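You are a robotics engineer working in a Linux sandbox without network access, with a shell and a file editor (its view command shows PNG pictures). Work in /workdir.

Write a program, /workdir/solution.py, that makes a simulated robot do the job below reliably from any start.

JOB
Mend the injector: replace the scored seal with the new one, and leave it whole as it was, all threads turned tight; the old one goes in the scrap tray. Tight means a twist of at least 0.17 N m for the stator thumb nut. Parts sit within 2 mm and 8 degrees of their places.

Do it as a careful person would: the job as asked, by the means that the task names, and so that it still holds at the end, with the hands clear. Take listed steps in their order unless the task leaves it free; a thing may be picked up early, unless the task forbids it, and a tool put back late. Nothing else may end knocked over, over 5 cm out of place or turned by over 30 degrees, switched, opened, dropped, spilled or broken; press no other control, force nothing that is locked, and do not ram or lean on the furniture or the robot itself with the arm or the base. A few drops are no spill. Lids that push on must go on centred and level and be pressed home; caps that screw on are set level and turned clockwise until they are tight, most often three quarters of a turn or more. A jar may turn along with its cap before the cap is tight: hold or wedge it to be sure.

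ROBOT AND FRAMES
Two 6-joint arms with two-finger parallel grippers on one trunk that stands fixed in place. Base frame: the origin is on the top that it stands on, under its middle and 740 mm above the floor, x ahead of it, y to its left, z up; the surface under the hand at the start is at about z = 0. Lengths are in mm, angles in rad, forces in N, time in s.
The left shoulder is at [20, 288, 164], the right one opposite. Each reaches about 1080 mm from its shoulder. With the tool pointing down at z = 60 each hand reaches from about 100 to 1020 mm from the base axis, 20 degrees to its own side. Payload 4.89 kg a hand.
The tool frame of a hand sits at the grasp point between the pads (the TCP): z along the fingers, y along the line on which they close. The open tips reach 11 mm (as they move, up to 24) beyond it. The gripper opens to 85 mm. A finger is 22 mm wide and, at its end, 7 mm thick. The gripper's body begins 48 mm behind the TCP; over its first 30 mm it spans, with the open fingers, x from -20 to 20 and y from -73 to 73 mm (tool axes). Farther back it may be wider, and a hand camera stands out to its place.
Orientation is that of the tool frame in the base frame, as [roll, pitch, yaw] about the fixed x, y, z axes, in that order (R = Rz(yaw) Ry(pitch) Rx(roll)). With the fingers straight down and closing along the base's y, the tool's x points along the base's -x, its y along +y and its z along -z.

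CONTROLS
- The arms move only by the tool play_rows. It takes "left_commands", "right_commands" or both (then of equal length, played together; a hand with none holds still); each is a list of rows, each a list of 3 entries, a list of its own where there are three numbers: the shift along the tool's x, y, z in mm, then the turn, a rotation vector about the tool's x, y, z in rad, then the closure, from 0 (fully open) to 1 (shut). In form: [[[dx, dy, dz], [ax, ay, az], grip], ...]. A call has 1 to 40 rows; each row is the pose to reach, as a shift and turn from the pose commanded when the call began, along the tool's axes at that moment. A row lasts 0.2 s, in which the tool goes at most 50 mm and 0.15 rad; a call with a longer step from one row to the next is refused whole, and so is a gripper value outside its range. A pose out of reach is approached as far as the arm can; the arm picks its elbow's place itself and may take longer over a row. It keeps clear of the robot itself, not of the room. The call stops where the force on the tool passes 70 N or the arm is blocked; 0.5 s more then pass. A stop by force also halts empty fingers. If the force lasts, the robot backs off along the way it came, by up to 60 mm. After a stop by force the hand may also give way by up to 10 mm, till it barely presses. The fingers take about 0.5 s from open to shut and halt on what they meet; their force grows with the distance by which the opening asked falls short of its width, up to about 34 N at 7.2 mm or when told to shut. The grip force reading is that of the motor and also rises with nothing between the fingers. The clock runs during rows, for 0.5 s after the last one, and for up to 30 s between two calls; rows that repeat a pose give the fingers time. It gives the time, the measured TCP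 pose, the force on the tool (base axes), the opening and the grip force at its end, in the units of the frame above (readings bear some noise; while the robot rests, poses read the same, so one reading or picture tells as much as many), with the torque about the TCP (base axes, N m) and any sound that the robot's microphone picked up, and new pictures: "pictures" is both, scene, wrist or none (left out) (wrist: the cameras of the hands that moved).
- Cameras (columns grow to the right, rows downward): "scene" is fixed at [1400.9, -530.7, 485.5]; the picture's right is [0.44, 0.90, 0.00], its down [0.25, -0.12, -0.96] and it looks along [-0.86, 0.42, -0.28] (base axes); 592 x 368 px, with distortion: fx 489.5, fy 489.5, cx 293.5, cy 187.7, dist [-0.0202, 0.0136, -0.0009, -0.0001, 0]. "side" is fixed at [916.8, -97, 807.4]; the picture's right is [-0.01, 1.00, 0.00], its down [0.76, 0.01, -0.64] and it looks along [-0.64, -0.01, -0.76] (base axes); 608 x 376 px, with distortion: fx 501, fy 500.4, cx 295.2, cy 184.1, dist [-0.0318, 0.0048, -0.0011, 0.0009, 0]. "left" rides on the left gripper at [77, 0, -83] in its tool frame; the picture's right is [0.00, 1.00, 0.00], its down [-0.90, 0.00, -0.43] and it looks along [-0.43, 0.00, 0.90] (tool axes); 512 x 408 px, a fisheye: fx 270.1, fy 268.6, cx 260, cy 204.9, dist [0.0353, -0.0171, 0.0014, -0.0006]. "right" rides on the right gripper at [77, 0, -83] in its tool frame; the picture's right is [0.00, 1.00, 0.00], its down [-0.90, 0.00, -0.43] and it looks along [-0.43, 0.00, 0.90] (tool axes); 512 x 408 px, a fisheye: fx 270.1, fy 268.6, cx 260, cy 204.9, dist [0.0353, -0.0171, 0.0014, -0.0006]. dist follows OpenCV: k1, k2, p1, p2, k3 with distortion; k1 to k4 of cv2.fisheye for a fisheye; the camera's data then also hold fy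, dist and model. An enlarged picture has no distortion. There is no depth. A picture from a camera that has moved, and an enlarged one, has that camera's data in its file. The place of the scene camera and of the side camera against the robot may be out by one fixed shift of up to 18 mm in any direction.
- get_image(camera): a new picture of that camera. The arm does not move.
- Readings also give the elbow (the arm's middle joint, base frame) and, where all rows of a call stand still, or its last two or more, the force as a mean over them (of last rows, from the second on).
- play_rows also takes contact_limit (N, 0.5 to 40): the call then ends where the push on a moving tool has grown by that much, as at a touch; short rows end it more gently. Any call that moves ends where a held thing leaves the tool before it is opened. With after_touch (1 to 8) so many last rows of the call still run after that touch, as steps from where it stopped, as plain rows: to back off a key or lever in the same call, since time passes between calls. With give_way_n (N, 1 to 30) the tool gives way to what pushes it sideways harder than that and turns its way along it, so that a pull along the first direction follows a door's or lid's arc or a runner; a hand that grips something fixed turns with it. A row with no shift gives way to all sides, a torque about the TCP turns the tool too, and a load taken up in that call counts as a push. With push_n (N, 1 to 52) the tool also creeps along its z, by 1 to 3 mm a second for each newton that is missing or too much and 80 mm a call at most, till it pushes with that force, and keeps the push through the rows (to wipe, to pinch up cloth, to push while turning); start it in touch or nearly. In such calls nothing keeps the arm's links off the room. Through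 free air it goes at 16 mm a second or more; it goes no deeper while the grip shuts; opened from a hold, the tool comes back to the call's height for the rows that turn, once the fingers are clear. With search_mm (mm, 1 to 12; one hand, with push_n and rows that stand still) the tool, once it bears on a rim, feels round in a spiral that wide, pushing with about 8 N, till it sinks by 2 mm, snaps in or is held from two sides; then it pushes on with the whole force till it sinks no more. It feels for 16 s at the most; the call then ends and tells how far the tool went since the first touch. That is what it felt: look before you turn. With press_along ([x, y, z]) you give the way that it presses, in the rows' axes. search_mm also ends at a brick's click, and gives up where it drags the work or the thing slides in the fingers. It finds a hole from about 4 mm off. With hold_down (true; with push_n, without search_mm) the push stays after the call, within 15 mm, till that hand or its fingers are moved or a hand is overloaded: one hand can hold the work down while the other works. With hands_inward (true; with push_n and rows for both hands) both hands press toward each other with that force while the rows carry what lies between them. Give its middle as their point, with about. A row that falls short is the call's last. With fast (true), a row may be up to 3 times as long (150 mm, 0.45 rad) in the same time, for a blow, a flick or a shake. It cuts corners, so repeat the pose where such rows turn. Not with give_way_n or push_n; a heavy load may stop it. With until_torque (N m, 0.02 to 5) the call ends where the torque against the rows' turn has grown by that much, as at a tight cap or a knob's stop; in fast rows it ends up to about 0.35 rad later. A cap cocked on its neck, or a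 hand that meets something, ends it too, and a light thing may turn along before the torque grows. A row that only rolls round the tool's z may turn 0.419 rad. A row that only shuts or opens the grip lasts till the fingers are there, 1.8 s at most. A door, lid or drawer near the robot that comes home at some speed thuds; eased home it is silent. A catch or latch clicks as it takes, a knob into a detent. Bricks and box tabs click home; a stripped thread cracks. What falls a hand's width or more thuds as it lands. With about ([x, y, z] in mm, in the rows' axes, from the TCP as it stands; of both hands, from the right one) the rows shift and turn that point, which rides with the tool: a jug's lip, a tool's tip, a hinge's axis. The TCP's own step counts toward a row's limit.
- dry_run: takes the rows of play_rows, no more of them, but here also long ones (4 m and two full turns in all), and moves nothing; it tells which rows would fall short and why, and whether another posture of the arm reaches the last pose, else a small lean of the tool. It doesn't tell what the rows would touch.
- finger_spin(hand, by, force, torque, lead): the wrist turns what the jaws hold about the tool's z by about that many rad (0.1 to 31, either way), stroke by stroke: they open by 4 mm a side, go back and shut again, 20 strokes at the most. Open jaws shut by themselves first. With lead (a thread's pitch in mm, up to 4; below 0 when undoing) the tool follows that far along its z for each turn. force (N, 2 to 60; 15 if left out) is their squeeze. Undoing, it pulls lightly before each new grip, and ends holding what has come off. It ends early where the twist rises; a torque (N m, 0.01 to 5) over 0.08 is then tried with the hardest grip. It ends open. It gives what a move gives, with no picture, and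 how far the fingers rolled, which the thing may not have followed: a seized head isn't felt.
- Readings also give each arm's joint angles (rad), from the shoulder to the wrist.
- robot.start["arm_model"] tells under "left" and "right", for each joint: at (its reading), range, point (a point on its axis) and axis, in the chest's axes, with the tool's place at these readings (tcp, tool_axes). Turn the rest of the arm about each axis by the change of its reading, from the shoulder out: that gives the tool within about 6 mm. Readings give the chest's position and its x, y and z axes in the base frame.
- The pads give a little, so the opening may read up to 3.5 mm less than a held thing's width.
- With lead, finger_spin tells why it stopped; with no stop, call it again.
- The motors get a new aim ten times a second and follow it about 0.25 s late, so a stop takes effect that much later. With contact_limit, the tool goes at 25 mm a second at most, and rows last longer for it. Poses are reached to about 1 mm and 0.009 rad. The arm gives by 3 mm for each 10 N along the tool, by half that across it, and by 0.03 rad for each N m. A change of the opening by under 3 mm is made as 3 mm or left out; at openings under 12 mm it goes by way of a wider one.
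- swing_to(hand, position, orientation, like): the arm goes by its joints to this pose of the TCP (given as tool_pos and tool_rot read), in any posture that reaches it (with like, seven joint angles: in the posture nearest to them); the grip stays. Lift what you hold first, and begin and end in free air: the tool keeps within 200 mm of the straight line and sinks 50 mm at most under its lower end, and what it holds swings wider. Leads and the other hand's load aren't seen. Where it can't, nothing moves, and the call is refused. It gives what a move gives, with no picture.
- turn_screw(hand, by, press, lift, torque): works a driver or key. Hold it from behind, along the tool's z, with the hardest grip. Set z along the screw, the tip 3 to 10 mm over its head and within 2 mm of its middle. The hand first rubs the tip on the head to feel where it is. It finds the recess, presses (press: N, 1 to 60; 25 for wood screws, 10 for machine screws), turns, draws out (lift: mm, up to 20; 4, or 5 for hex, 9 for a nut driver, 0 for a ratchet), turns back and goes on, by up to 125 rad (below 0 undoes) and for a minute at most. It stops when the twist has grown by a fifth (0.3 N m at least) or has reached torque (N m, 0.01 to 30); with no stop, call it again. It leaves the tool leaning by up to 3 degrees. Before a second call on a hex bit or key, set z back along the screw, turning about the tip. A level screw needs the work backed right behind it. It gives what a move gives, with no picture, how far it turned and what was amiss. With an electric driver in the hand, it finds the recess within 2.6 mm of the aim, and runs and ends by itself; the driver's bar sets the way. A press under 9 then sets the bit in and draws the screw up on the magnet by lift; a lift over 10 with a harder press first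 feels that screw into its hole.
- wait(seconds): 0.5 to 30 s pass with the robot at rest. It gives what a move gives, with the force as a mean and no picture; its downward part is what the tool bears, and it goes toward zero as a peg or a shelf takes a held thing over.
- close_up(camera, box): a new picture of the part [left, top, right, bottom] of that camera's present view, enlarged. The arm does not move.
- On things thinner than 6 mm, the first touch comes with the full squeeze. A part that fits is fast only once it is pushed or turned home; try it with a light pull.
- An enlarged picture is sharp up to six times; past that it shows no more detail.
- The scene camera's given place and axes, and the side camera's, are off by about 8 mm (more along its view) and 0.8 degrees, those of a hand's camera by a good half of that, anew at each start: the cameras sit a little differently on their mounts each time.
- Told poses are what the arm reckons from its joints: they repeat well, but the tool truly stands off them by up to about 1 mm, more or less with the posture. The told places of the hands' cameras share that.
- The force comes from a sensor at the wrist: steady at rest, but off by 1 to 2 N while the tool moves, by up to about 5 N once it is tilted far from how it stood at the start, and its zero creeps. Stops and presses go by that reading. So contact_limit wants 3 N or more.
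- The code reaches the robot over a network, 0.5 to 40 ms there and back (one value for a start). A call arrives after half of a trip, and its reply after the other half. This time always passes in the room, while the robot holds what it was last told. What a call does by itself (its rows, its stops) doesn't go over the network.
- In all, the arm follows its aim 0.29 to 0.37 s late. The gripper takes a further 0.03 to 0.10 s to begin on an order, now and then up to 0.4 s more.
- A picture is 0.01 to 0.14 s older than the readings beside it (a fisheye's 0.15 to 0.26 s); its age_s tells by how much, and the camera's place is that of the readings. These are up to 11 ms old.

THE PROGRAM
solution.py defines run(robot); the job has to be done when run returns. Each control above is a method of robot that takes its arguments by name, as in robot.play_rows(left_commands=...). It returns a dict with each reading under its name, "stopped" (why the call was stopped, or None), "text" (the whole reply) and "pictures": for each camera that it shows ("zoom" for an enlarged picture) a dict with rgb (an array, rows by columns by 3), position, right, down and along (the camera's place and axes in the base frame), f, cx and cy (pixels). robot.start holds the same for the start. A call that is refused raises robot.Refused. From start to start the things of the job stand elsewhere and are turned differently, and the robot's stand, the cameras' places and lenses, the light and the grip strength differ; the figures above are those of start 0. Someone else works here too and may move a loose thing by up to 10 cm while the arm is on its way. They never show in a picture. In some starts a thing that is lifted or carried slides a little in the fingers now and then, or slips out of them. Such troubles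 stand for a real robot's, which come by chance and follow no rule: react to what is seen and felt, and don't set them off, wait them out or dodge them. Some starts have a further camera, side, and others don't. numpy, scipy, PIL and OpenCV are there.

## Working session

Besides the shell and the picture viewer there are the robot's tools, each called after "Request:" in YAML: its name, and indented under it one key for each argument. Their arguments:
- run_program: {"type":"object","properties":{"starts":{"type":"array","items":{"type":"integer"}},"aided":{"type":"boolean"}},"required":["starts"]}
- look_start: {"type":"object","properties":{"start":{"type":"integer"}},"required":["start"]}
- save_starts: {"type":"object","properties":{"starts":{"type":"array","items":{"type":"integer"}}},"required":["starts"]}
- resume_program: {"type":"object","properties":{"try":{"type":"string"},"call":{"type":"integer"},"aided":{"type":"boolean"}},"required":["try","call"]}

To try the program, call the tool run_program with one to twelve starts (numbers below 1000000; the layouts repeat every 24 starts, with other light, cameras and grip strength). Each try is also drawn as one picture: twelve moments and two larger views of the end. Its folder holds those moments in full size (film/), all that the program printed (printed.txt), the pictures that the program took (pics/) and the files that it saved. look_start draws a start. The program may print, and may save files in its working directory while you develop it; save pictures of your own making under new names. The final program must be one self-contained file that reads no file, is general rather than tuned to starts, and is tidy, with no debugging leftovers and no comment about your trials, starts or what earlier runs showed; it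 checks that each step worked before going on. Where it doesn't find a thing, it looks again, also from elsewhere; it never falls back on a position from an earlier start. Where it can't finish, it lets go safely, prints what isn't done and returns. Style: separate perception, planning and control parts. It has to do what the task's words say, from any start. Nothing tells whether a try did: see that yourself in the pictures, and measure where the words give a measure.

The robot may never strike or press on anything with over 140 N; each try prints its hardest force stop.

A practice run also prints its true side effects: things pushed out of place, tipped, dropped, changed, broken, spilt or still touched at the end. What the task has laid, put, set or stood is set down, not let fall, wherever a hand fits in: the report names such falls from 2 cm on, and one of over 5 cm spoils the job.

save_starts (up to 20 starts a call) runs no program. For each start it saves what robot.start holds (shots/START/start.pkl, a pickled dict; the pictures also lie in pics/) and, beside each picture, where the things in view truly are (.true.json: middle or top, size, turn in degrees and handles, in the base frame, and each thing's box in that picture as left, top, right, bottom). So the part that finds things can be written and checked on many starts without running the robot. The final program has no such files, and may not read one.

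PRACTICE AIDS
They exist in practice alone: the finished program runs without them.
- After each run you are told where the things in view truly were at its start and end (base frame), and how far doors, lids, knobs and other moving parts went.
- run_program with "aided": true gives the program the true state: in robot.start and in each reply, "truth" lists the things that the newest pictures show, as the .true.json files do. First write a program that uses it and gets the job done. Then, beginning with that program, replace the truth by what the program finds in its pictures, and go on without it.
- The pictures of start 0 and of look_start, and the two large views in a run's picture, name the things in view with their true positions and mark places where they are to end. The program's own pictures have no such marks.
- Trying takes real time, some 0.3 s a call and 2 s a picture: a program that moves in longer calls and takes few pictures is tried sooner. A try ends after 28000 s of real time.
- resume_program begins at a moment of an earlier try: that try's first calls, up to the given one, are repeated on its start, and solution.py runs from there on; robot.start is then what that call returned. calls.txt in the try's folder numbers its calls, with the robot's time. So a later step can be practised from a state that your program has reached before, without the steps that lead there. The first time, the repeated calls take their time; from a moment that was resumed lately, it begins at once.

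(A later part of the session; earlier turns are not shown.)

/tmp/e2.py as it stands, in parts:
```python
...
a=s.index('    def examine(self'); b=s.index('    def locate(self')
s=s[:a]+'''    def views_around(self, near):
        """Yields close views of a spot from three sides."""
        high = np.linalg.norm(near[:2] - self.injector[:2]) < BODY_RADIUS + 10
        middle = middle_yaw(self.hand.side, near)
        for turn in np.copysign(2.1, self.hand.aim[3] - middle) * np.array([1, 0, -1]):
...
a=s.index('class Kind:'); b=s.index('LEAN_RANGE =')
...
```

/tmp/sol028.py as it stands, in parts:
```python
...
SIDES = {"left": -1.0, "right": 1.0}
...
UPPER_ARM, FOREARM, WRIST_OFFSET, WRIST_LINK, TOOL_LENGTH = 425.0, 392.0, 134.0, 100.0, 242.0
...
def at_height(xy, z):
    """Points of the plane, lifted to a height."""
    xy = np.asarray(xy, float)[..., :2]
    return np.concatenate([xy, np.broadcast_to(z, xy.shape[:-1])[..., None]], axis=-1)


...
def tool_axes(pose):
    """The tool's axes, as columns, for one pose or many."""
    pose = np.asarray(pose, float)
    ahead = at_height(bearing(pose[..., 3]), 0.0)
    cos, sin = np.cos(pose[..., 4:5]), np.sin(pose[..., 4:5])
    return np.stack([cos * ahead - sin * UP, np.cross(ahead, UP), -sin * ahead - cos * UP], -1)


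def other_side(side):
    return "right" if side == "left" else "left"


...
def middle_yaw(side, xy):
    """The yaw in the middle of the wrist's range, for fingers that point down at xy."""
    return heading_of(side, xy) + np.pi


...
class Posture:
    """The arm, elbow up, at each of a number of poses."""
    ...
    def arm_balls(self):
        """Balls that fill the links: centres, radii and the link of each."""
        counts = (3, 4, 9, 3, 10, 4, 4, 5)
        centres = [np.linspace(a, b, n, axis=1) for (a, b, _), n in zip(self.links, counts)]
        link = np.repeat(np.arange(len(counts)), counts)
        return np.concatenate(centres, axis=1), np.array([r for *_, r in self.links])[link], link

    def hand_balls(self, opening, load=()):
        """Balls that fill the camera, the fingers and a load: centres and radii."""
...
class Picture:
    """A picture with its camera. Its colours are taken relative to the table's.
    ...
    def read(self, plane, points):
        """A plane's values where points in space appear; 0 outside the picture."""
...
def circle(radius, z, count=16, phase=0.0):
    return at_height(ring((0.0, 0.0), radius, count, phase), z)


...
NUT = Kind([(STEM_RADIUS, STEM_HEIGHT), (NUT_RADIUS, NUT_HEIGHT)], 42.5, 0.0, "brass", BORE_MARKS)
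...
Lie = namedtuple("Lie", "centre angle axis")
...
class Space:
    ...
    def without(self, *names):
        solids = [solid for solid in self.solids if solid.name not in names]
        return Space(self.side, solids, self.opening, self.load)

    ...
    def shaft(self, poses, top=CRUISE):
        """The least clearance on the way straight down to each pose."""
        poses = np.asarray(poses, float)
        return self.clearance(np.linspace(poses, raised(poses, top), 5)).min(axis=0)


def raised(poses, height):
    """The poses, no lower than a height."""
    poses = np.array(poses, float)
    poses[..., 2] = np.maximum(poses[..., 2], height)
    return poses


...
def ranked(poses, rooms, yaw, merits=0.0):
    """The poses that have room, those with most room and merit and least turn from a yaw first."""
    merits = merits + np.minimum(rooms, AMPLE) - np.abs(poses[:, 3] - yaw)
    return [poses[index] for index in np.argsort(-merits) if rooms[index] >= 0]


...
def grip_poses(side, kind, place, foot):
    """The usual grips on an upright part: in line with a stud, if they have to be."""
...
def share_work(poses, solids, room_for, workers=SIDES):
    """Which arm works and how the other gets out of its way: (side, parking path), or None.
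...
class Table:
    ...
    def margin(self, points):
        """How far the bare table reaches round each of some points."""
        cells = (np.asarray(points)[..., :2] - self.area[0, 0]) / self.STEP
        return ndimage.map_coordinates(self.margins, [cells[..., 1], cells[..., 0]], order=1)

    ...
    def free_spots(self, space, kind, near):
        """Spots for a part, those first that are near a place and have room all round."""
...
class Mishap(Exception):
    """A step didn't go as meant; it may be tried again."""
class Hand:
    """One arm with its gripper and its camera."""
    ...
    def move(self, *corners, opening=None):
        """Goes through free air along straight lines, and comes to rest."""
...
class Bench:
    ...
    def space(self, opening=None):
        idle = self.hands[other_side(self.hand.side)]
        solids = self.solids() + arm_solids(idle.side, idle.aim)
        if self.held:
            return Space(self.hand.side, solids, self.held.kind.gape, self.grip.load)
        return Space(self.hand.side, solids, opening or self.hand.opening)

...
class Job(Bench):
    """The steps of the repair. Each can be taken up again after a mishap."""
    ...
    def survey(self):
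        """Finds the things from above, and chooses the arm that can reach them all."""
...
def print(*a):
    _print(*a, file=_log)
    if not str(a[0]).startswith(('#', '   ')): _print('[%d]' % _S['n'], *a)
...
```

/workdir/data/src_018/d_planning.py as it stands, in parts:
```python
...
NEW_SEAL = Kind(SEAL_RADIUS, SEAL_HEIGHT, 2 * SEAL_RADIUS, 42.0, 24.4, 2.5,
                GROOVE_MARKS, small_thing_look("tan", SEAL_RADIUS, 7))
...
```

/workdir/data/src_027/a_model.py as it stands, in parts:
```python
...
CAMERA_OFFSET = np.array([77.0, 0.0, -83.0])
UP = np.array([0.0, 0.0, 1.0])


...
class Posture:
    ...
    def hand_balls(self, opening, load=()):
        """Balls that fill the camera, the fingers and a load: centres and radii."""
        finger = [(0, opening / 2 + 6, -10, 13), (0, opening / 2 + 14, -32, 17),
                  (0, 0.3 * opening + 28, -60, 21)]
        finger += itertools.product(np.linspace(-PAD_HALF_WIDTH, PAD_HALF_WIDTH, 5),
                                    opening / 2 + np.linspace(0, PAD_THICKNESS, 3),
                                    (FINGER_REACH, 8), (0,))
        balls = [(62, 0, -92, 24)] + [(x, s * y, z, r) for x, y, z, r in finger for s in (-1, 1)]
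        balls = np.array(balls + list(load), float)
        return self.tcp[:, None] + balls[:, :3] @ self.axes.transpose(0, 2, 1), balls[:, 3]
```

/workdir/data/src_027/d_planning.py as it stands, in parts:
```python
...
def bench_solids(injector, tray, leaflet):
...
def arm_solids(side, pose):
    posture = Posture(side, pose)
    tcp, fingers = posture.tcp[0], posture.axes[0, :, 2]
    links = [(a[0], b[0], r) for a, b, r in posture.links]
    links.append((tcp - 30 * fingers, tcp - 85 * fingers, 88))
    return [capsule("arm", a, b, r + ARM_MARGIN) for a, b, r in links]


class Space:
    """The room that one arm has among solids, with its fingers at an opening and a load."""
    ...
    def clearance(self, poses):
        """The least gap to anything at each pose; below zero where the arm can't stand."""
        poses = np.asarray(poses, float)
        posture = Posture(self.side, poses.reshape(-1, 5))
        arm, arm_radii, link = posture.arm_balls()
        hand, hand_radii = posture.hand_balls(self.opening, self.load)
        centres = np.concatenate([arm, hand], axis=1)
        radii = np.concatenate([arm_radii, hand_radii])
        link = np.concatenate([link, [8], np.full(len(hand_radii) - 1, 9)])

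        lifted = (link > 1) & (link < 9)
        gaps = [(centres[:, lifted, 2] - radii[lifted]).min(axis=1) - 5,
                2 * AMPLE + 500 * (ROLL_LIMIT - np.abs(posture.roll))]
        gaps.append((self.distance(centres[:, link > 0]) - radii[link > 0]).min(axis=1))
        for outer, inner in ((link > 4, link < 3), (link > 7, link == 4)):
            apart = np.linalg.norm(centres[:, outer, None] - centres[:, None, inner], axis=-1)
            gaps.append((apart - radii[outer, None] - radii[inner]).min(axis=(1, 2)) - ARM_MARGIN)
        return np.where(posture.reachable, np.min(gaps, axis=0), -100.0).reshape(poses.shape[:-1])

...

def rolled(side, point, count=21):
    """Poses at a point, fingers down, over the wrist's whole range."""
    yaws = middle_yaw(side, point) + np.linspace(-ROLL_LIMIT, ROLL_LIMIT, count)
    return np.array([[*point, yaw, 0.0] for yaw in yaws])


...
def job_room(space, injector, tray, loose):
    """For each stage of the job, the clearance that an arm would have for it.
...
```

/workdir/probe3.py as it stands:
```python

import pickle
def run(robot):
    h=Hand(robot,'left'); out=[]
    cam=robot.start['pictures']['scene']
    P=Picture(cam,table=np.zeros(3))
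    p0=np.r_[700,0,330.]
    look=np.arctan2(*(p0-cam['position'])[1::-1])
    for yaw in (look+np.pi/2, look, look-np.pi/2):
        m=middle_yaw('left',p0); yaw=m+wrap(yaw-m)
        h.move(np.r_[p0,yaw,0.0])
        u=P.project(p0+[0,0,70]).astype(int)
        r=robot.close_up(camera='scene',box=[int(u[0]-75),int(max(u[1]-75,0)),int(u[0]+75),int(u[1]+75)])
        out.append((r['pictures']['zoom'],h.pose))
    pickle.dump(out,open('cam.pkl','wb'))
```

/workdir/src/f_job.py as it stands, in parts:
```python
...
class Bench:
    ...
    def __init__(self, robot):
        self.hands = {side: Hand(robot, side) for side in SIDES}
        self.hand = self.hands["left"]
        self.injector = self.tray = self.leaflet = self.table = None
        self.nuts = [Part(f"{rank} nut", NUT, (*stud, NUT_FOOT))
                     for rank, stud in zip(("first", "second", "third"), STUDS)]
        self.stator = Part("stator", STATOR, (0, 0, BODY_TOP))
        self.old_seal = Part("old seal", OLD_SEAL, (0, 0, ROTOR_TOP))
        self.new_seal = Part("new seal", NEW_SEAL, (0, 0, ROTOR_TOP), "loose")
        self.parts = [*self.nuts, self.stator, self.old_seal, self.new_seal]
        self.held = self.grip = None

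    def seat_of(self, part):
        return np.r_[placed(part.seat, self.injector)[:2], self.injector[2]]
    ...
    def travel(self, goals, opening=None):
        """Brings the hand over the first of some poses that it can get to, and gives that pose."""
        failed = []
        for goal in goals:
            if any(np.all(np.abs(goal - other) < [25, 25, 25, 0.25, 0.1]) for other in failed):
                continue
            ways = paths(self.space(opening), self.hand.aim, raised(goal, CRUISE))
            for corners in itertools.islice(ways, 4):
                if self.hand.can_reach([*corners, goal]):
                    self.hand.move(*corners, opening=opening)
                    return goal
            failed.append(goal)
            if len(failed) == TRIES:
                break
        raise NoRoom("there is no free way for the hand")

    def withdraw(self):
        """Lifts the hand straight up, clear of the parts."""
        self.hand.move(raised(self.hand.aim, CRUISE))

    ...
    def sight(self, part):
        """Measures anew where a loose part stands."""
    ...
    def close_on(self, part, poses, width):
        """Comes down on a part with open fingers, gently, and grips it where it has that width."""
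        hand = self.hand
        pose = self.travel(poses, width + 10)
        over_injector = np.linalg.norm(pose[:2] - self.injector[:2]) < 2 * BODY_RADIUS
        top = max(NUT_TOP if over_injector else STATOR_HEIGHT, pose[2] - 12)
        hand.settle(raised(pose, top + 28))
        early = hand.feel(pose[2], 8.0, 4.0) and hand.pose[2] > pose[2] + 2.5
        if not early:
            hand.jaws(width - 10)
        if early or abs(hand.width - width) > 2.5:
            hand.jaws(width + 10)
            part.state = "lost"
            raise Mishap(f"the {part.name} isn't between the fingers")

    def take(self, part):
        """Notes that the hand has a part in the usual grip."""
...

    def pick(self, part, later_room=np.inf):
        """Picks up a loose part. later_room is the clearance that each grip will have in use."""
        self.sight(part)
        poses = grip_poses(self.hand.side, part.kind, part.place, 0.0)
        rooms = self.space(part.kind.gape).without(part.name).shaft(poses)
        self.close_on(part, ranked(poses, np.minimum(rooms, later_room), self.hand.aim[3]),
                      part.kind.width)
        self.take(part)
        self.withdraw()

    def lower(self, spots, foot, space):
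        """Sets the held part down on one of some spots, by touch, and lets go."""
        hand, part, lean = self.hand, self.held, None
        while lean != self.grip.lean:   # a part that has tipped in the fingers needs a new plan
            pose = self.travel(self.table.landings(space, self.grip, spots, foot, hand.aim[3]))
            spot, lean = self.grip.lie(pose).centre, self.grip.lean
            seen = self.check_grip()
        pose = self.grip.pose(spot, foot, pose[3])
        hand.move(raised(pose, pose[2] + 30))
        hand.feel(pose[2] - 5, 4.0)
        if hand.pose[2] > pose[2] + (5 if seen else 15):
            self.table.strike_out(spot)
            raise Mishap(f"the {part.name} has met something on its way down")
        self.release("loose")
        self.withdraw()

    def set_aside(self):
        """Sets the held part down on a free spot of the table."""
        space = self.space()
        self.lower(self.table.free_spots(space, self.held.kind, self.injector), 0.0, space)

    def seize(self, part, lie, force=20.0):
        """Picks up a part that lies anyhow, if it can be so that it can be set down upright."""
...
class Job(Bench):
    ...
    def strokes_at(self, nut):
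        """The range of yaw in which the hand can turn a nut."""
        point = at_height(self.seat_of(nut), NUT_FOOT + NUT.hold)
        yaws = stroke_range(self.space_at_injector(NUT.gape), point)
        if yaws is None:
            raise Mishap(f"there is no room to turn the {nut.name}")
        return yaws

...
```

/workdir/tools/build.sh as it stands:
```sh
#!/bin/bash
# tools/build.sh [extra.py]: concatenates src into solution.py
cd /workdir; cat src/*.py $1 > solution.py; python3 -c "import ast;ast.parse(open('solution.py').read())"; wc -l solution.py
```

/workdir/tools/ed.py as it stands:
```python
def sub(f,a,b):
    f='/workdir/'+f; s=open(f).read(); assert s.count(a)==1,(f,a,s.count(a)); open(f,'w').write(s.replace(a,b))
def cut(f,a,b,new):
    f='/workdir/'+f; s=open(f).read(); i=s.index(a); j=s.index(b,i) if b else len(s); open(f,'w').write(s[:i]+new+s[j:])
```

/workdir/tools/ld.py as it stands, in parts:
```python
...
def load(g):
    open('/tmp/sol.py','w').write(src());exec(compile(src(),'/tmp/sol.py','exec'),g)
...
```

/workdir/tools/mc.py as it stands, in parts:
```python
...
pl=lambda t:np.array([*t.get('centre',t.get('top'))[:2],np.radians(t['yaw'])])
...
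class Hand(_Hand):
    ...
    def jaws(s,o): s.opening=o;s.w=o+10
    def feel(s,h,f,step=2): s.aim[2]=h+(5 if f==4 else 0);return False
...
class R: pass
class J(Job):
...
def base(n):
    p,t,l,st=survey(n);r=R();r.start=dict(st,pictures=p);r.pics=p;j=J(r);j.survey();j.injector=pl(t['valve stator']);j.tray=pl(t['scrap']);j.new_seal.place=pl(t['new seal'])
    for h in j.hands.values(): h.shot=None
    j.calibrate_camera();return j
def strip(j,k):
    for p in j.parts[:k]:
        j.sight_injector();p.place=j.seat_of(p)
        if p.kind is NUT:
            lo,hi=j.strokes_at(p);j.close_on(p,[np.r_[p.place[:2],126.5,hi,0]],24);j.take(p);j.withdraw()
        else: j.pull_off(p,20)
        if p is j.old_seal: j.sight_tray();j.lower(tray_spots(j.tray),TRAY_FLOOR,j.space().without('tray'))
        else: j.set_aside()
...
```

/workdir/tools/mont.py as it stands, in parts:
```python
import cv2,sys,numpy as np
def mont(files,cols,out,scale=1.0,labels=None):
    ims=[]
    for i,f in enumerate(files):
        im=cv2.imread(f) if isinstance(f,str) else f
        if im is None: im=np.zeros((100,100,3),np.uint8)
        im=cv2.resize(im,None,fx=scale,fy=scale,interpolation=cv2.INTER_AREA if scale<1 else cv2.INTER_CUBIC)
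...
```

```bash
cd /workdir && tools/build.sh; cat > /tmp/cam.py <<'E'
import sys; sys.path.insert(0,'/workdir/tools')
from ld import *
load(globals())
tiles=[]
for i,(s,pose) in enumerate(pickle.load(open('runs/029_start0/cam.pkl','rb'))):
    p=Picture(s,table=np.zeros(3)); A=tool_axes(pose)
    k=2.2
    u,v=np.meshgrid(np.arange(-90,130,1/k) if i!=1 else np.arange(-110,110,1/k),np.arange(-170,40,1/k))
    pts=pose[:3]+(u[...,None]*A[:,0] if i!=1 else u[...,None]*A[:,1])+v[...,None]*A[:,2]
    im=p.read(s['rgb'],pts); im=(255*(im/255.)**0.55).astype(np.uint8); im=np.ascontiguousarray(im[...,::-1])
    f=lambda x,z:(int((x-u[0,0])*k),int((z+170)*k))
    if i!=1:
        cv2.circle(im,f(62,-92),int(24*k),(0,0,255)); cv2.circle(im,f(77,-83),3,(0,255,0),-1)
    cv2.line(im,f(0,-170),f(0,22.6),(0,255,255)); cv2.line(im,f(-50,11),f(50,11),(0,255,255))
    tiles.append(im)
cv2.imwrite('/tmp/a.png',np.hstack(tiles))
E
python3 /tmp/cam.py
```

```text
1989 solution.py
```

View /tmp/a.png

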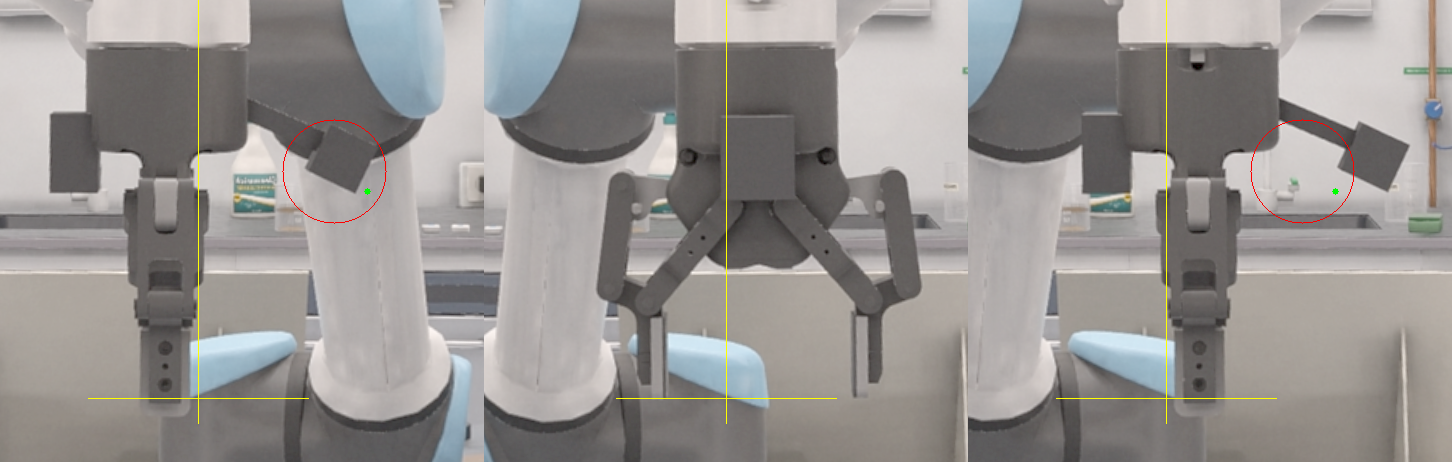

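```bash
cd /workdir && python3 - <<'E'
import sys; sys.path.insert(0,'/workdir/tools')
from ed import *
sub('src/a_model.py','''UP = np.array([0.0, 0.0, 1.0])
''','''HOUSINGS = [(80, -7, -97, 17), (80, 7, -97, 17), (-36, 0, -100, 25)]   # on the hand, as balls
UP = np.array([0.0, 0.0, 1.0])
''')
sub('src/a_model.py','balls = [(62, 0, -92, 24)] + [','balls = HOUSINGS + [')
sub('src/a_model.py','"""Balls that fill the camera, the fingers','"""Balls that fill the housings, the fingers')
sub('src/d_planning.py','''        link = np.concatenate([link, [8], np.full(len(hand_radii) - 1, 9)])
''','''        link = np.r_[link, np.where(np.arange(len(hand_radii)) < len(HOUSINGS), 8, 9)]
''')
E
cat tools/t_feas.py; cat tools/mc2; cat tools/mc.py
```

```text
import sys,time;sys.path.insert(0,'tools')
from ld import *;load(globals())
def told(r,h):
    R=Rotation.from_euler('xyz',r[h+'_tool_rot']).as_matrix();p=np.r_[r[h+'_tool_pos'],np.arctan2(R[1,0],R[0,0]),np.arcsin(-R[2,0])]
    ro=Posture(h,p).roll[0];p[3]+=wrap(ro)-ro;return p
LF=pickle.load(open('data/leaflets.pkl','rb'))
pl=lambda t:np.array([*t.get('centre',t.get('top'))[:2],np.radians(t['yaw'])])
if __name__=='__main__':
  for s in range(24,48):
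   for r in(survey(s)[3],pickle.load(open(f'shots/{s-24}/start.pkl','rb'))):
    p,t,_,st=survey(s);I,T,S=pl(t['valve stator']),pl(t['scrap']),pl(t['new seal']);so=bench_solids(I,T,LF[s]);t0=time.time();o=''
    for w,i in(('left','right'),('right','left')):
        h0=Posture(i,told(r,i)).stance[0,0];best=(-200,0,0,0,0,0)
        for path in parking_paths(Space(i,so),told(r,i)):
            P=path[-1];c=Space(i,so).clearance(P)
            sp=Space(w,so+arm_solids(i,P),42);si=sp.without('injector','bracket')
            def six(pl,z):
                y=pl[2]+np.pi/2+np.arange(6)*np.pi/3;m=middle_yaw(w,pl);return np.array([[*pl[:2],z,m+wrap(a-m),0] for a in y])
            g=[min(si.clearance(rolled(w,[*q,126.5],13)).min() for q in ring(I,30,3,stud_angle(I))),si.shaft(six(I,91)).max(),
               sp.shaft(six(S+[0,0,0],24.4)).max(),max(sp.without('tray').shaft(rolled(w,q,9)).max() for q in placed([[-25,0,30],[0,0,30],[25,0,30]],T))]
            sc=min(min(g),25)
            if sc>best[0]+2:best=(sc,h0,*Posture(i,P).stance[0,:2],c,np.round(g))
            if sc>=25:break
        o+='| %s %4.0f h %4.1f>%4.1f %.1f (%3.0f) %-26s'%(w[0],*best)
    print(s,o,'%.1f'%(time.time()-t0))
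#!/bin/bash
cd /workdir; export OMP_NUM_THREADS=1 OPENBLAS_NUM_THREADS=1
python3 tools/mc.py "range(24,48,2)" $1 $2 > /tmp/mc_a.txt 2>&1 & python3 tools/mc.py "range(25,48,2)" $1 $2 > /tmp/mc_b.txt 2>&1; wait
"offline Monte-Carlo of the planning: kinematic hand, true places instead of pictures. mc.py layouts what n"
import sys,time,copy,collections;sys.path.insert(0,'/workdir/tools')
from ld import *;load(globals())
pl=lambda t:np.array([*t.get('centre',t.get('top'))[:2],np.radians(t['yaw'])])
_Hand=Hand
class Hand(_Hand):
    def __init__(s,robot,side):
        h=_Hand(robot,side);s.side,s.aim,s.aim_axes,s.opening,s.mount,s.shot,s.w=side,h.aim,h.aim_axes,85.,np.zeros(6),robot.pics[side],85.
    pose=property(lambda s:s.aim.copy());axes=property(lambda s:s.aim_axes);width=property(lambda s:s.w);holds=True
    def _play(s,rows,**k): return None
    def jaws(s,o): s.opening=o;s.w=o+10
    def feel(s,h,f,step=2): s.aim[2]=h+(5 if f==4 else 0);return False
    def can_reach(s,c): return True
    def wide_view(s): return Picture(s.shot)
class R: pass
class J(Job):
    def check_grip(s): return True
    def sight_injector(s,yaw=None): s.look_at('injector',s.injector,JIG_TOP,100,yaw)
    def sight_tray(s): s.travel(viewing_poses(s.space(),at_height(s.tray,TRAY_TOP),s.hand.aim[3],name='tray'))
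    def sight(s,p): s.look_at(p.name,p.place,p.kind.height,30)
    def calibrate_camera(s): s.hand.mount=np.ones(6)*1e-6; s.hand.jaws(42); s.sight_injector()
    def examine(s,part,near):
        if np.linalg.norm(near[:2]-s.true.centre[:2])>45: return None
        list(s.views_around(near));s.n+=1;return s.true
    def search(s,*a): yield np.r_[s.true.centre[:2],0.]
    def release(s,state):
        k=s.held.kind;l=s.grip.lie(s.hand.pose);s.true=at_rest(k,l);Job.release(s,state)
Hand.close_view=lambda *a:None
def base(n):
    p,t,l,st=survey(n);r=R();r.start=dict(st,pictures=p);r.pics=p;j=J(r);j.survey();j.injector=pl(t['valve stator']);j.tray=pl(t['scrap']);j.new_seal.place=pl(t['new seal'])
    for h in j.hands.values(): h.shot=None
    j.calibrate_camera();return j
def strip(j,k):
    for p in j.parts[:k]:
        j.sight_injector();p.place=j.seat_of(p)
        if p.kind is NUT:
            lo,hi=j.strokes_at(p);j.close_on(p,[np.r_[p.place[:2],126.5,hi,0]],24);j.take(p);j.withdraw()
        else: j.pull_off(p,20)
        if p is j.old_seal: j.sight_tray();j.lower(tray_spots(j.tray),TRAY_FLOOR,j.space().without('tray'))
        else: j.set_aside()
def sample(j,part,c,lo,hi,rng):
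    part.state='lost';sp=Space('left',j.solids()+[post('b',b,80,100) for b in ARM_BASE.values()])
    for _ in range(1000):
        q=c[:2]+rng.uniform(lo,hi)*bearing(rng.uniform(0,TURN))
        if sp.distance(at_height(q,3.))>part.kind.radius+(6 if part.kind is NUT else 2) and q[0]>-60: return q
if __name__=='__main__':
  tot=collections.Counter()
  for n in eval(sys.argv[1]):
    j0=base(n);rng=np.random.default_rng(n);j1=copy.deepcopy(j0,{id(k):k for k in(NUT,STATOR,NEW_SEAL,OLD_SEAL)});strip(j1,5)
    for what in sys.argv[2].split(','):
      for i in range(int(sys.argv[3])):
        j=copy.deepcopy(j0 if what=='drop' else j1,{id(k):k for k in(NUT,STATOR,NEW_SEAL,OLD_SEAL)});j.n=0
        for p,k in zip(j.parts,(NUT,NUT,NUT,STATOR,OLD_SEAL,NEW_SEAL)): p.kind=k
        part={'seal':j.new_seal,'flip':j.new_seal,'stator':j.stator}.get(what) or j.nuts[i%3]
        if what=='drop': part.place=j.seat_of(part)
        q=sample(j,part,part.place,*{'drop':(60,180),'flip':(0,60)}.get(what,(40,100)),rng)
        quarters={'flip':2,'nut':i%2,'drop':(1,1,2,0)[i%4]}.get(what,0)
        j.true=Lie(at_height(q,part.kind.rests[quarters]),rng.uniform(0,6),(UP,at_height(bearing(rng.uniform(0,TURN)),0.),-UP)[quarters]);t0=time.process_time();first=j.true
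        try:
            j.retrieve(part);j.pick(part);j.sight_injector();[j.strokes_at(x) for x in j.nuts];tot[what,'ok']+=1;tot[what,'looks']+=j.n
        except Mishap as e:
            import traceback;tot[what,'bad']+=1
            print(n,j.hand.side,what,first.centre.round(),first.axis.round(1),j.n,str(e)[:22],'<'.join(f.name for f in traceback.extract_tb(e.__traceback__)[::-1][1:4]),'%.0fs'%(time.process_time()-t0),flush=True)
  print(sorted(tot.items()))
```

```bash
cd /workdir && python3 - <<'E'
import sys; sys.path.insert(0,'/workdir/tools')
from ed import *
sub('src/d_planning.py','''def rolled(side''','''def count_alike(pose, others):
    """How many of some poses are much the same as one."""
    return sum(np.all(np.abs(pose - other) < [25, 25, 25, 0.25, 0.1]) for other in others)


def rolled(side''')
sub('src/f_job.py','''            if any(np.all(np.abs(goal - other) < [25, 25, 25, 0.25, 0.1]) for other in failed):
''','''            if count_alike(goal, failed):
''')
sub('src/f_job.py','''        self.held = self.grip = None
''','''        self.held = self.grip = None
        self.blocked_grips = []
''')
sub('src/f_job.py','''        pose = self.travel(poses, width + 10)
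''','''        poses = sorted(poses, key=lambda pose: count_alike(pose, self.blocked_grips))
        pose = self.travel(poses, width + 10)
''')
sub('src/f_job.py','''        early = hand.feel(pose[2], 8.0, 4.0) and hand.pose[2] > pose[2] + 2.5
        if not early:
            hand.jaws(width - 10)
        if early or abs(hand.width - width) > 2.5:
            hand.jaws(width + 10)
''','''        if hand.feel(pose[2], 8.0, 4.0) and hand.pose[2] > pose[2] + 2.5:
            self.blocked_grips.append(pose)
            part.state = "lost"
            raise Mishap(f"the hand has met something on its way to the {part.name}")
        hand.jaws(width - 10)
        if abs(hand.width - width) > 2.5:
            hand.jaws(width + 10)
''')
E
cat > tools/t_strokes.py <<'E'
import sys;sys.path.insert(0,'/workdir/tools')
from mc import *
for n in eval(sys.argv[1]):
    j=base(n)
    r=[np.degrees(np.diff(j.strokes_at(x))[0]) for x in j.nuts]
    rooms=job_room(Space(j.hand.side,bench_solids(j.injector,j.tray,j.leaflet)+arm_solids(other_side(j.hand.side),j.hands[other_side(j.hand.side)].aim),42),j.injector,j.tray,[(NEW_SEAL,j.new_seal.place)])
    try:
        strip(j,5); j.pick(j.new_seal); ok='ok'
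    except Mishap as e: ok=str(e)
    print(n,j.hand.side,np.round(r),rooms.round(),ok,flush=True)
E
export OMP_NUM_THREADS=1 OPENBLAS_NUM_THREADS=1; python3 tools/t_strokes.py "range(24,36)" > /tmp/a.txt 2>&1 & python3 tools/t_strokes.py "range(36,48)" > /tmp/b.txt 2>&1; wait; cat /tmp/a.txt /tmp/b.txt
```

```text
24 left [330. 330. 330.] [49. 69. 71. 63.] ok
25 left [330. 330. 330.] [19. 58. 71. 30.] ok
26 left [330. 330. 330.] [ 68. 108.  71.  32.] ok
27 left [330. 330. 330.] [ 52. 105.  53.  57.] ok
28 right [330. 330. 330.] [25. 43. 50. 23.] ok
29 left [330. 330. 330.] [ 88. 109.  71.  62.] ok
30 left [330. 330. 330.] [42. 68. 39. 23.] ok
31 right [330. 330. 330.] [ 80. 101.  38.  67.] ok
32 left [330. 330. 330.] [ 88. 109.  71.  47.] ok
33 left [330. 330. 330.] [ 76. 103.  38.  -1.] there is no free way for the hand
34 right [330. 330. 330.] [47. 81. 59. 54.] ok
35 right [330. 330. 330.] [49. 85. 71. 25.] ok
36 left [330. 330. 330.] [60. 90. 41. 35.] ok
37 right [330. 330. 330.] [51. 96. 53. 17.] ok
38 left [330. 330. 330.] [ 75. 109.  71.  60.] ok
39 right [330. 330. 330.] [46. 77. 64. 29.] ok
40 right [330. 330. 330.] [37. 73. 50. 44.] ok
41 right [330. 330. 330.] [ 88. 109.  16.  56.] ok
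42 right [330. 330. 330.] [46. 87. 25. 65.] ok
43 right [330. 330. 330.] [ 59. 102.  66.  29.] ok
44 right [330. 330. 330.] [ 88. 109.  71.  37.] ok
45 left [330. 330. 330.] [ 57. 109.  71.  62.] ok
46 right [330. 330. 330.] [32. 50. 48. 25.] ok
47 right [330. 330. 330.] [66. 91. 16. 43.] ok
```

```bash
cd /workdir && python3 - <<'E'
import sys; sys.path.insert(0,'/workdir/tools')
from ed import *
sub('src/a_model.py','''HOUSINGS = [(80, -7, -97, 17), (80, 7, -97, 17), (-36, 0, -100, 25)]   # on the hand, as balls
''','''# The camera and the box opposite it, as balls (x, y, z, radius) in the tool's frame.
HOUSINGS = [*itertools.product([80], (-7, 7), [-97], [17]),
            *itertools.product([-39], (-8, 8), (-109, -91), [15])]
''')
E
cat > /tmp/t33.py <<'E'
import sys;sys.path.insert(0,'/workdir/tools')
import mc
from mc import *
for n in (33,37):
  j=base(n)
  H=list(HOUSINGS)
  for name,h in (('new',H),('cam',H[:2]),('old',[(62,0,-92,24)])):
    HOUSINGS[:]=h
    poses=grip_poses(j.hand.side,NEW_SEAL,j.new_seal.place,0.)
    sp=j.space(42).without('new seal')
    print(name,np.degrees(poses[:,3]).round(),sp.shaft(poses).round(1))
  HOUSINGS[:]=H
  for nm in('mast','bracket','arm','injector','leaflet'): print(nm,Space(j.hand.side,[s for s in sp.solids if s.name==nm],42).shaft(poses).round(1))
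E
python3 /tmp/t33.py; grep "feel<close_on<pick<fit_new" runs/027_start57/log.txt runs/018_start33/*.txt | cut -c1-200
```

```text
new [ 74. 254. 194.  14. -46. 134.] [-14.4  -1.6  -4.3  -4.3  -1.3  -2.8]
cam [ 74. 254. 194.  14. -46. 134.] [-14.4  -1.6  -4.3  -4.3  -1.3  -2.8]
old [ 74. 254. 194.  14. -46. 134.] [-11.1  -1.6  -4.3  -4.3  -1.3  -1.3]
mast [-1.6 -1.6 -4.3 -4.3 -1.3 -1.3]
bracket [-14.4  14.7  13.9  13.9  24.8  -2.8]
arm [67.4 60.6 67.4 67.4 67.4 67.4]
injector [67.4 67.4 67.4 67.4 67.4 67.4]
leaflet [67.4 67.4 67.4 67.4 67.4 67.4]
new [344. 164. 104. 284. 224. 404.] [ 4.8 12.  15.7  9.3  4.1  4.1]
cam [344. 164. 104. 284. 224. 404.] [ 4.8 17.3 15.7  9.3  4.1  4.1]
old [344. 164. 104. 284. 224. 404.] [ 0.3 17.3 15.7  6.3  4.1  4.1]
mast [17.3 17.3 15.7 15.7 13.8 13.8]
bracket [36.3 36.3 44.7 12.5 17.8 45.9]
arm [38.4 38.4 24.6 35.5 39.6 25.5]
injector [ 4.8 12.  17.4  9.3  4.1  4.1]
leaflet [62.3 41.6 47.8 47.8 46.2 46.2]
runs/027_start57/log.txt:#183 424 r feel<close_on<pick<fit_new_seal [55.5, -97.6, 24.1] -46 F [0.2, 0.3, 0.4] Tz 0.0 w 42.0 0.0 
runs/018_start33/log.txt:#153 360 r feel<close_on<pick<fit_new_seal [56.1, -97.5, 24.9] -45 F [-0.3, -0.3, 0.4] Tz 0.0 w 41.9 0.1 
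```

```bash
cd /workdir && cat > /tmp/t33.py <<'E'
import sys;sys.path.insert(0,'/workdir/tools')
import mc
from mc import *
for n in range(24,48):
    p,t,l,st=survey(n);r=R();r.start=dict(st,pictures=p);r.pics=p;j=J(r)
    j.make_room=lambda *a:None
    j.survey()
    o=''
    if n in(33,37,28,30):
      poses={s:h.aim for s,h in j.hands.items()}; so=bench_solids(j.injector,j.tray,j.leaflet)
      for place in (j.new_seal.place,pl(t['new seal'])):
        f=lambda sp:job_room(sp,j.injector,j.tray,[(NEW_SEAL,place)])
        for w in SIDES:
            _,path=share_work(poses,so,f,[w]); o+=' %s %s %d'%(w[0],f(Space(w,so+arm_solids(other_side(w),path[-1]),42)).round(),len(path))
    print(n,(j.new_seal.place-pl(t['new seal']))[:2].round(),(j.injector-pl(t['valve stator']))[:2].round(),o)
E
python3 /tmp/t33.py
```

```text
24 [ 4. -3.] [ 5. -1.] 
25 [-8.  5.] [ 4. -7.] 
26 [ 3. -2.] [ 4. -1.] 
27 [6. 4.] [11.  3.] 
28 [-1.  9.] [-3.  4.]  l [35. 42. 30.  4.] 6 r [24. 42. 49. 25.] 25 l [35. 42. 30. 12.] 6 r [24. 42. 49. 22.] 22
29 [-3. -1.] [2. 2.] 
30 [ 5. -0.] [8. 2.]  l [42. 74. 41. 27.] 10 r [-60. -61. -16. -57.] 8 l [42. 74. 41. 27.] 10 r [-60. -61. -16. -56.] 8
31 [-6.  3.] [-5.  1.] 
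32 [-1. -2.] [ 2. -2.] 
33 [14. 31.] [1. 6.]  l [ 77. 105.  44.   1.] 9 r [50. 84. 39.  1.] 20 l [ 77. 105.  44.  -1.] 9 r [50. 84. 39. 25.] 20
34 [10.  6.] [12.  4.] 
35 [8. 3.] [10. -1.] 
36 [ 10. -18.] [-0. 12.] 
37 [ 5. 14.] [ 8. -6.]  l [-43. -31. -24. -21.] 7 r [ 55. 103.  51.  25.] 17 l [-43. -31. -24. -15.] 7 r [ 54. 100.  51.  17.] 14
38 [-0.  3.] [0. 3.] 
39 [9. 1.] [ 6. -5.] 
40 [-6.  3.] [-1. -1.] 
41 [-3. -3.] [-3. -3.] 
42 [6. 9.] [12. 12.] 
43 [7. 7.] [4. 4.] 
44 [ 8. 16.] [10. 15.] 
45 [-5.  3.] [-4.  4.] 
46 [3. 2.] [6. 5.] 
47 [-1. -3.] [-1. -1.] 
```

```bash
cd /workdir && python3 - <<'E'
import sys; sys.path.insert(0,'/workdir/tools')
from ed import *
cut('src/f_job.py','    def pick(self','    def lower(self','''    def pick(self, part, later_room=np.inf):
        """Picks up a loose part. later_room is the clearance that each grip will have in use.

        A part that stands too cramped for that is moved to a free spot for the next try.
        """
        kind = part.kind
        self.sight(part)
        poses = grip_poses(self.hand.side, kind, part.place, 0.0)
        rooms = np.minimum(self.space(kind.gape).without(part.name).shaft(poses), later_room)
        try:
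            self.close_on(part, ranked(poses, rooms, self.hand.aim[3]), kind.width)
        except NoRoom:
            part.state = "lost"
            self.seize(part, Lie(at_height(part.place, kind.centre), part.place[2], UP))
            self.set_aside()
            raise
        self.take(part)
        self.withdraw()

''')
E
cat > /tmp/t33.py <<'E'
import sys;sys.path.insert(0,'/workdir/tools')
from mc import *
j=base(33); strip(j,5)
_c=j.close_on
def c(part,poses,w):
    _c(part,poses,w); print(j.hand.side,j.hand.aim,j.space(42).without(part.name).shaft(j.hand.aim))
j.close_on=c
for i in range(2):
    try: j.pick(j.new_seal); print('ok'); break
    except Mishap as e: print(e,j.new_seal.state,j.new_seal.place)
E
python3 /tmp/t33.py; tools/mc2 seal,drop,nut,flip,stator 3; cat /tmp/mc_?.txt
```

```text
left [  54.   -101.59   26.4     4.71    0.25] 26.102497504768863
there is no free way for the hand loose [-60.  160.   -2.5]
left [-58.51 157.99  24.4    2.21   0.  ] 50.02024678535071
ok
26 left seal [ 198. -307.    4.] [0. 0. 1.] 8 the new seal can't be  <module> 15s
28 right nut [125.  44.  12.] [-0.5 -0.9  0. ] 1 there is no free way f lower<set_aside<retrieve 7s
30 left stator [ 52. 235.  30.] [0. 0. 1.] 1 there is no free way f close_on<seize<retrieve 2s
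38 left drop [ 205. -235.   12.] [-0.2  1.   0. ] 1 there is no free way f lower<set_aside<retrieve 6s
44 right nut [ 149. -221.   12.] [0.6 0.8 0. ] 1 there is no free way f lower<set_aside<retrieve 8s
46 right drop [ 107. -114.   12.] [-0.1 -1.   0. ] 1 there is no free way f lower<set_aside<retrieve 7s
[(('drop', 'bad'), 2), (('drop', 'looks'), 86), (('drop', 'ok'), 34), (('flip', 'looks'), 108), (('flip', 'ok'), 36), (('nut', 'bad'), 2), (('nut', 'looks'), 46), (('nut', 'ok'), 34), (('seal', 'bad'), 1), (('seal', 'looks'), 45), (('seal', 'ok'), 35), (('stator', 'bad'), 1), (('stator', 'looks'), 36), (('stator', 'ok'), 35)]
25 left drop [112. -60.  12.] [-1.  -0.3  0. ] 1 there is no free way f lower<set_aside<retrieve 7s
25 left drop [206. 100.  12.] [-0.9 -0.4  0. ] 1 there is no free way f lower<set_aside<retrieve 7s
31 right drop [388. 186.  12.] [-0.3  0.9  0. ] 1 there is no free way f lower<set_aside<retrieve 7s
33 left drop [148. 319.  12.] [-0.8  0.6  0. ] 0 the second nut isn't t retrieve<<module> 1s
37 right nut [230.   5.  12.] [-0.6  0.8  0. ] 1 there is no free way f lower<set_aside<retrieve 6s
43 right stator [395. 394.  30.] [0. 0. 1.] 1 there is no free way f close_on<seize<retrieve 1s
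45 left stator [ 337. -422.   30.] [0. 0. 1.] 1 there is no free way f close_on<seize<retrieve 3s
[(('drop', 'bad'), 4), (('drop', 'looks'), 86), (('drop', 'ok'), 32), (('flip', 'looks'), 110), (('flip', 'ok'), 36), (('nut', 'bad'), 1), (('nut', 'looks'), 52), (('nut', 'ok'), 35), (('seal', 'looks'), 54), (('seal', 'ok'), 36), (('stator', 'bad'), 2), (('stator', 'looks'), 34), (('stator', 'ok'), 34)]
```

```bash
cd /workdir && cat > probe3.py <<'E'

def run(robot):
    h=Hand(robot,'left')
    p0=np.r_[560,260,200.]
    m=middle_yaw('left',p0)
    h.jaws(24.)
    for yaw,lean in ((m,0.6),(m,0.8),(m+2.6,-1.32),(m+2.6,-1.2),(m+2.6,-1.07)):
        P=np.r_[p0,yaw,lean]
        h.move(np.r_[p0,yaw,0.],P); h.move(P-[0,0,120,0,0])
        h.feel(0,4.0,2.0)
        po=Posture('left',h.pose); c,r=po.hand_balls(24.); a,ar,l=po.arm_balls()
        g=c[0,:,2]-r
        print(lean,h.pose.round(2),'cam %.1f box %.1f fingers %.1f arm %.1f'%(g[:2].min(),g[2:6].min(),g[6:].min(),(a[0,:,2]-ar)[l>1].min()))
        h.move(P,np.r_[p0,yaw,0.])
E
tools/build.sh probe3.py
```

```text
2024 solution.py
```

Request:
run_program:
  starts: [0]
  aided: true

```text
start 0: the program crashed; ended at 45 s after 12 calls; force stops 0; side effects: none; picture: runs/030_start0/film.png
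truly, at the start (base frame, mm): new seal middle [217.0, 36.0, 4.0], turned 21.0 degrees; valve stator middle [317.0, -105.0, 81.0], turned 142.0 degrees; stator thumb nut middle [299.0, -128.0, 99.0], turned 142.0 degrees; stator thumb nut middle [347.0, -109.0, 99.0], turned 142.0 degrees; stator thumb nut middle [306.0, -77.0, 99.0], turned 142.0 degrees; scrap top [497.0, -231.0, 4.0], turned 142.0 degrees; leaflet middle [242.0, -275.0, 133.0], turned 131.0 degrees; scrap tray middle [497.0, -231.0, 13.0], turned 142.0 degrees; injector body middle [317.0, -105.0, 49.0], turned 142.0 degrees
truly, at the end (base frame, mm): new seal middle [217.0, 36.0, 4.0], turned 21.0 degrees; valve stator middle [317.0, -105.0, 81.0], turned 142.0 degrees; stator thumb nut middle [299.0, -128.0, 99.0], turned 142.0 degrees; stator thumb nut middle [347.0, -109.0, 99.0], turned 142.0 degrees; stator thumb nut middle [306.0, -77.0, 99.0], turned 142.0 degrees; scrap top [497.0, -231.0, 4.0], turned 142.0 degrees; leaflet middle [242.0, -275.0, 133.0], turned 131.0 degrees; scrap tray middle [497.0, -231.0, 13.0], turned 142.0 degrees; injector body middle [317.0, -105.0, 49.0], turned 142.0 degrees
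0.6 [560.3  260.1   -0.     3.09   0.6 ] cam 17.8 box 82.1 fingers -24.9 arm 32.6
0.8 [559.8  259.6    5.6    3.09   0.8 ] cam -1.1 box 82.0 fingers -18.0 arm 27.0
Traceback (most recent call last):
  File "solution.py", line 2019, in run
    h.move(np.r_[p0,yaw,0.],P); h.move(P-[0,0,120,0,0])
                                ~~~~~~^^^^^^^^^^^^^^^^^
  File "solution.py", line 1223, in move
    raise Mishap(f"the {self.side} hand didn't get there: {stopped or 'it fell short'}")
<run_path>.Mishap: the left hand didn't get there: stopped in row 6 (left hand): the arm was blocked (forearm on something outside); the commanded pose is now the measured one
```

```bash
cd /workdir && cat > probe3.py <<'E'

def run(robot):
    j=Job(robot); j.survey(); h=j.hand; h.jaws(24.)
    sp=j.space()
    spots=j.table.free_spots(sp,NUT,j.injector)
    for lean in (-1.32,-1.2,-1.45):
        best=None
        for s in spots[:150]:
            P=rolled(h.side,[*s,45.]); P[:,4]=lean
            behind=np.multiply.outer((120,TOOL_LENGTH),tool_axes(P)[...,2])
            rooms=np.minimum(sp.shaft(raised(P,60)),j.table.margin(P[:,:3]-behind).min(axis=0)-45)
            for p,r in zip(P,rooms):
                a,ar,l=Posture(h.side,p).arm_balls()
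                if r>10 and (a[0,:,2]-ar)[(l>1)&(l<7)].min()>45: best=p
            if best is not None: break
        if best is None: print(lean,'none'); continue
        j.travel([best]); h.move(raised(best,70))
        h.feel(0,4.0,2.0)
        po=Posture(h.side,h.pose); c,r=po.hand_balls(24.); a,ar,l=po.arm_balls()
        g=c[0,:,2]-r
        print(lean,h.pose.round(2),'cam %.1f box %.1f fingers %.1f arm %.1f'%(g[:2].min(),g[2:6].min(),g[6:].min(),(a[0,:,2]-ar)[l>1].min()))
        j.withdraw()
E
tools/build.sh probe3.py
```

```text
2032 solution.py
```

Request:
run_program:
  starts: [8]
  aided: true

```text
start 8: the program ran to its end; ended at 59 s after 19 calls; force stops 0; side effects: none; picture: runs/031_start8/film.png
truly, at the start (base frame, mm): new seal middle [187.0, -298.0, 4.0], turned -11.0 degrees; valve stator middle [268.0, -105.0, 81.0], turned -80.0 degrees; stator thumb nut middle [298.0, -100.0, 99.0], turned -80.0 degrees; stator thumb nut middle [249.0, -82.0, 99.0], turned -80.0 degrees; stator thumb nut middle [258.0, -133.0, 99.0], turned -80.0 degrees; scrap top [222.0, 110.0, 4.0], turned -80.0 degrees; leaflet middle [576.0, -173.0, 133.0], turned -89.0 degrees; lint free wipes box middle [727.0, -484.0, 35.0], turned -73.0 degrees; injector body middle [268.0, -105.0, 49.0], turned -80.0 degrees
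truly, at the end (base frame, mm): new seal middle [187.0, -298.0, 4.0], turned -11.0 degrees; valve stator middle [268.0, -105.0, 81.0], turned -80.0 degrees; stator thumb nut middle [298.0, -100.0, 99.0], turned -80.0 degrees; stator thumb nut middle [249.0, -82.0, 99.0], turned -80.0 degrees; stator thumb nut middle [258.0, -133.0, 99.0], turned -80.0 degrees; scrap top [222.0, 110.0, 4.0], turned -80.0 degrees; injector body middle [268.0, -105.0, 49.0], turned -80.0 degrees; scrap tray middle [222.0, 110.0, 13.0], turned -80.0 degrees; leaflet middle [576.0, -173.0, 133.0], turned -89.0 degrees; amber bottle middle [587.0, 354.0, 50.0], turned -89.0 degrees
-1.32 [360.6   40.    30.1    4.25  -1.32] cam 115.0 box 0.3 fingers 13.8 arm 12.3
-1.2 [360.1   40.4   18.3    4.54  -1.2 ] cam 111.1 box 0.1 fingers -0.2 arm 10.4
-1.45 none
```

```bash
cd /workdir && python3 - <<'E'
import sys; sys.path.insert(0,'/workdir/tools')
from ed import *
cut('src/a_model.py','# The camera and the box opposite','UP = np','''# The camera and the box opposite it, as balls (x, y, z, radius) in the tool's frame.
CAMERA_BALLS = [(80, y, -97, 17) for y in (-7, 7)]
BOX_BALLS = [(-39, y, z, 15) for y in (-8, 8) for z in (-109, -91)]
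''')
sub('src/a_model.py','''        balls = HOUSINGS + [(x, s * y, z, r) for x, y, z, r in finger for s in (-1, 1)]
        balls = np.array(balls + list(load), float)
''','''        fingers = [(x, way * y, z, radius) for x, y, z, radius in finger for way in (-1, 1)]
        balls = np.array([*CAMERA_BALLS, *BOX_BALLS, *fingers, *load], float)
''')
sub('src/a_model.py','"""Balls that fill the housings, the fingers and a load','"""Balls that fill the hand, its camera first, and a load')
sub('src/d_planning.py','len(HOUSINGS)','len(CAMERA_BALLS)')
E
tools/build.sh; tools/mc2 seal,drop,nut,flip,stator 3; cat /tmp/mc_?.txt
```

```text
2010 solution.py
26 left seal [ 198. -307.    4.] [0. 0. 1.] 8 the new seal can't be  <module> 16s
30 left stator [ 52. 235.  30.] [0. 0. 1.] 1 there is no free way f close_on<seize<retrieve 2s
[(('drop', 'looks'), 90), (('drop', 'ok'), 36), (('flip', 'looks'), 108), (('flip', 'ok'), 36), (('nut', 'looks'), 50), (('nut', 'ok'), 36), (('seal', 'bad'), 1), (('seal', 'looks'), 45), (('seal', 'ok'), 35), (('stator', 'bad'), 1), (('stator', 'looks'), 36), (('stator', 'ok'), 35)]
25 left drop [112. -60.  12.] [-1.  -0.3  0. ] 1 there is no free way f lower<set_aside<retrieve 7s
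33 left drop [148. 319.  12.] [-0.8  0.6  0. ] 0 the second nut isn't t retrieve<<module> 1s
43 right stator [395. 394.  30.] [0. 0. 1.] 1 there is no free way f close_on<seize<retrieve 1s
45 left stator [ 337. -422.   30.] [0. 0. 1.] 1 there is no free way f close_on<seize<retrieve 3s
[(('drop', 'bad'), 2), (('drop', 'looks'), 91), (('drop', 'ok'), 34), (('flip', 'looks'), 110), (('flip', 'ok'), 36), (('nut', 'looks'), 54), (('nut', 'ok'), 36), (('seal', 'looks'), 54), (('seal', 'ok'), 36), (('stator', 'bad'), 2), (('stator', 'looks'), 34), (('stator', 'ok'), 34)]
```

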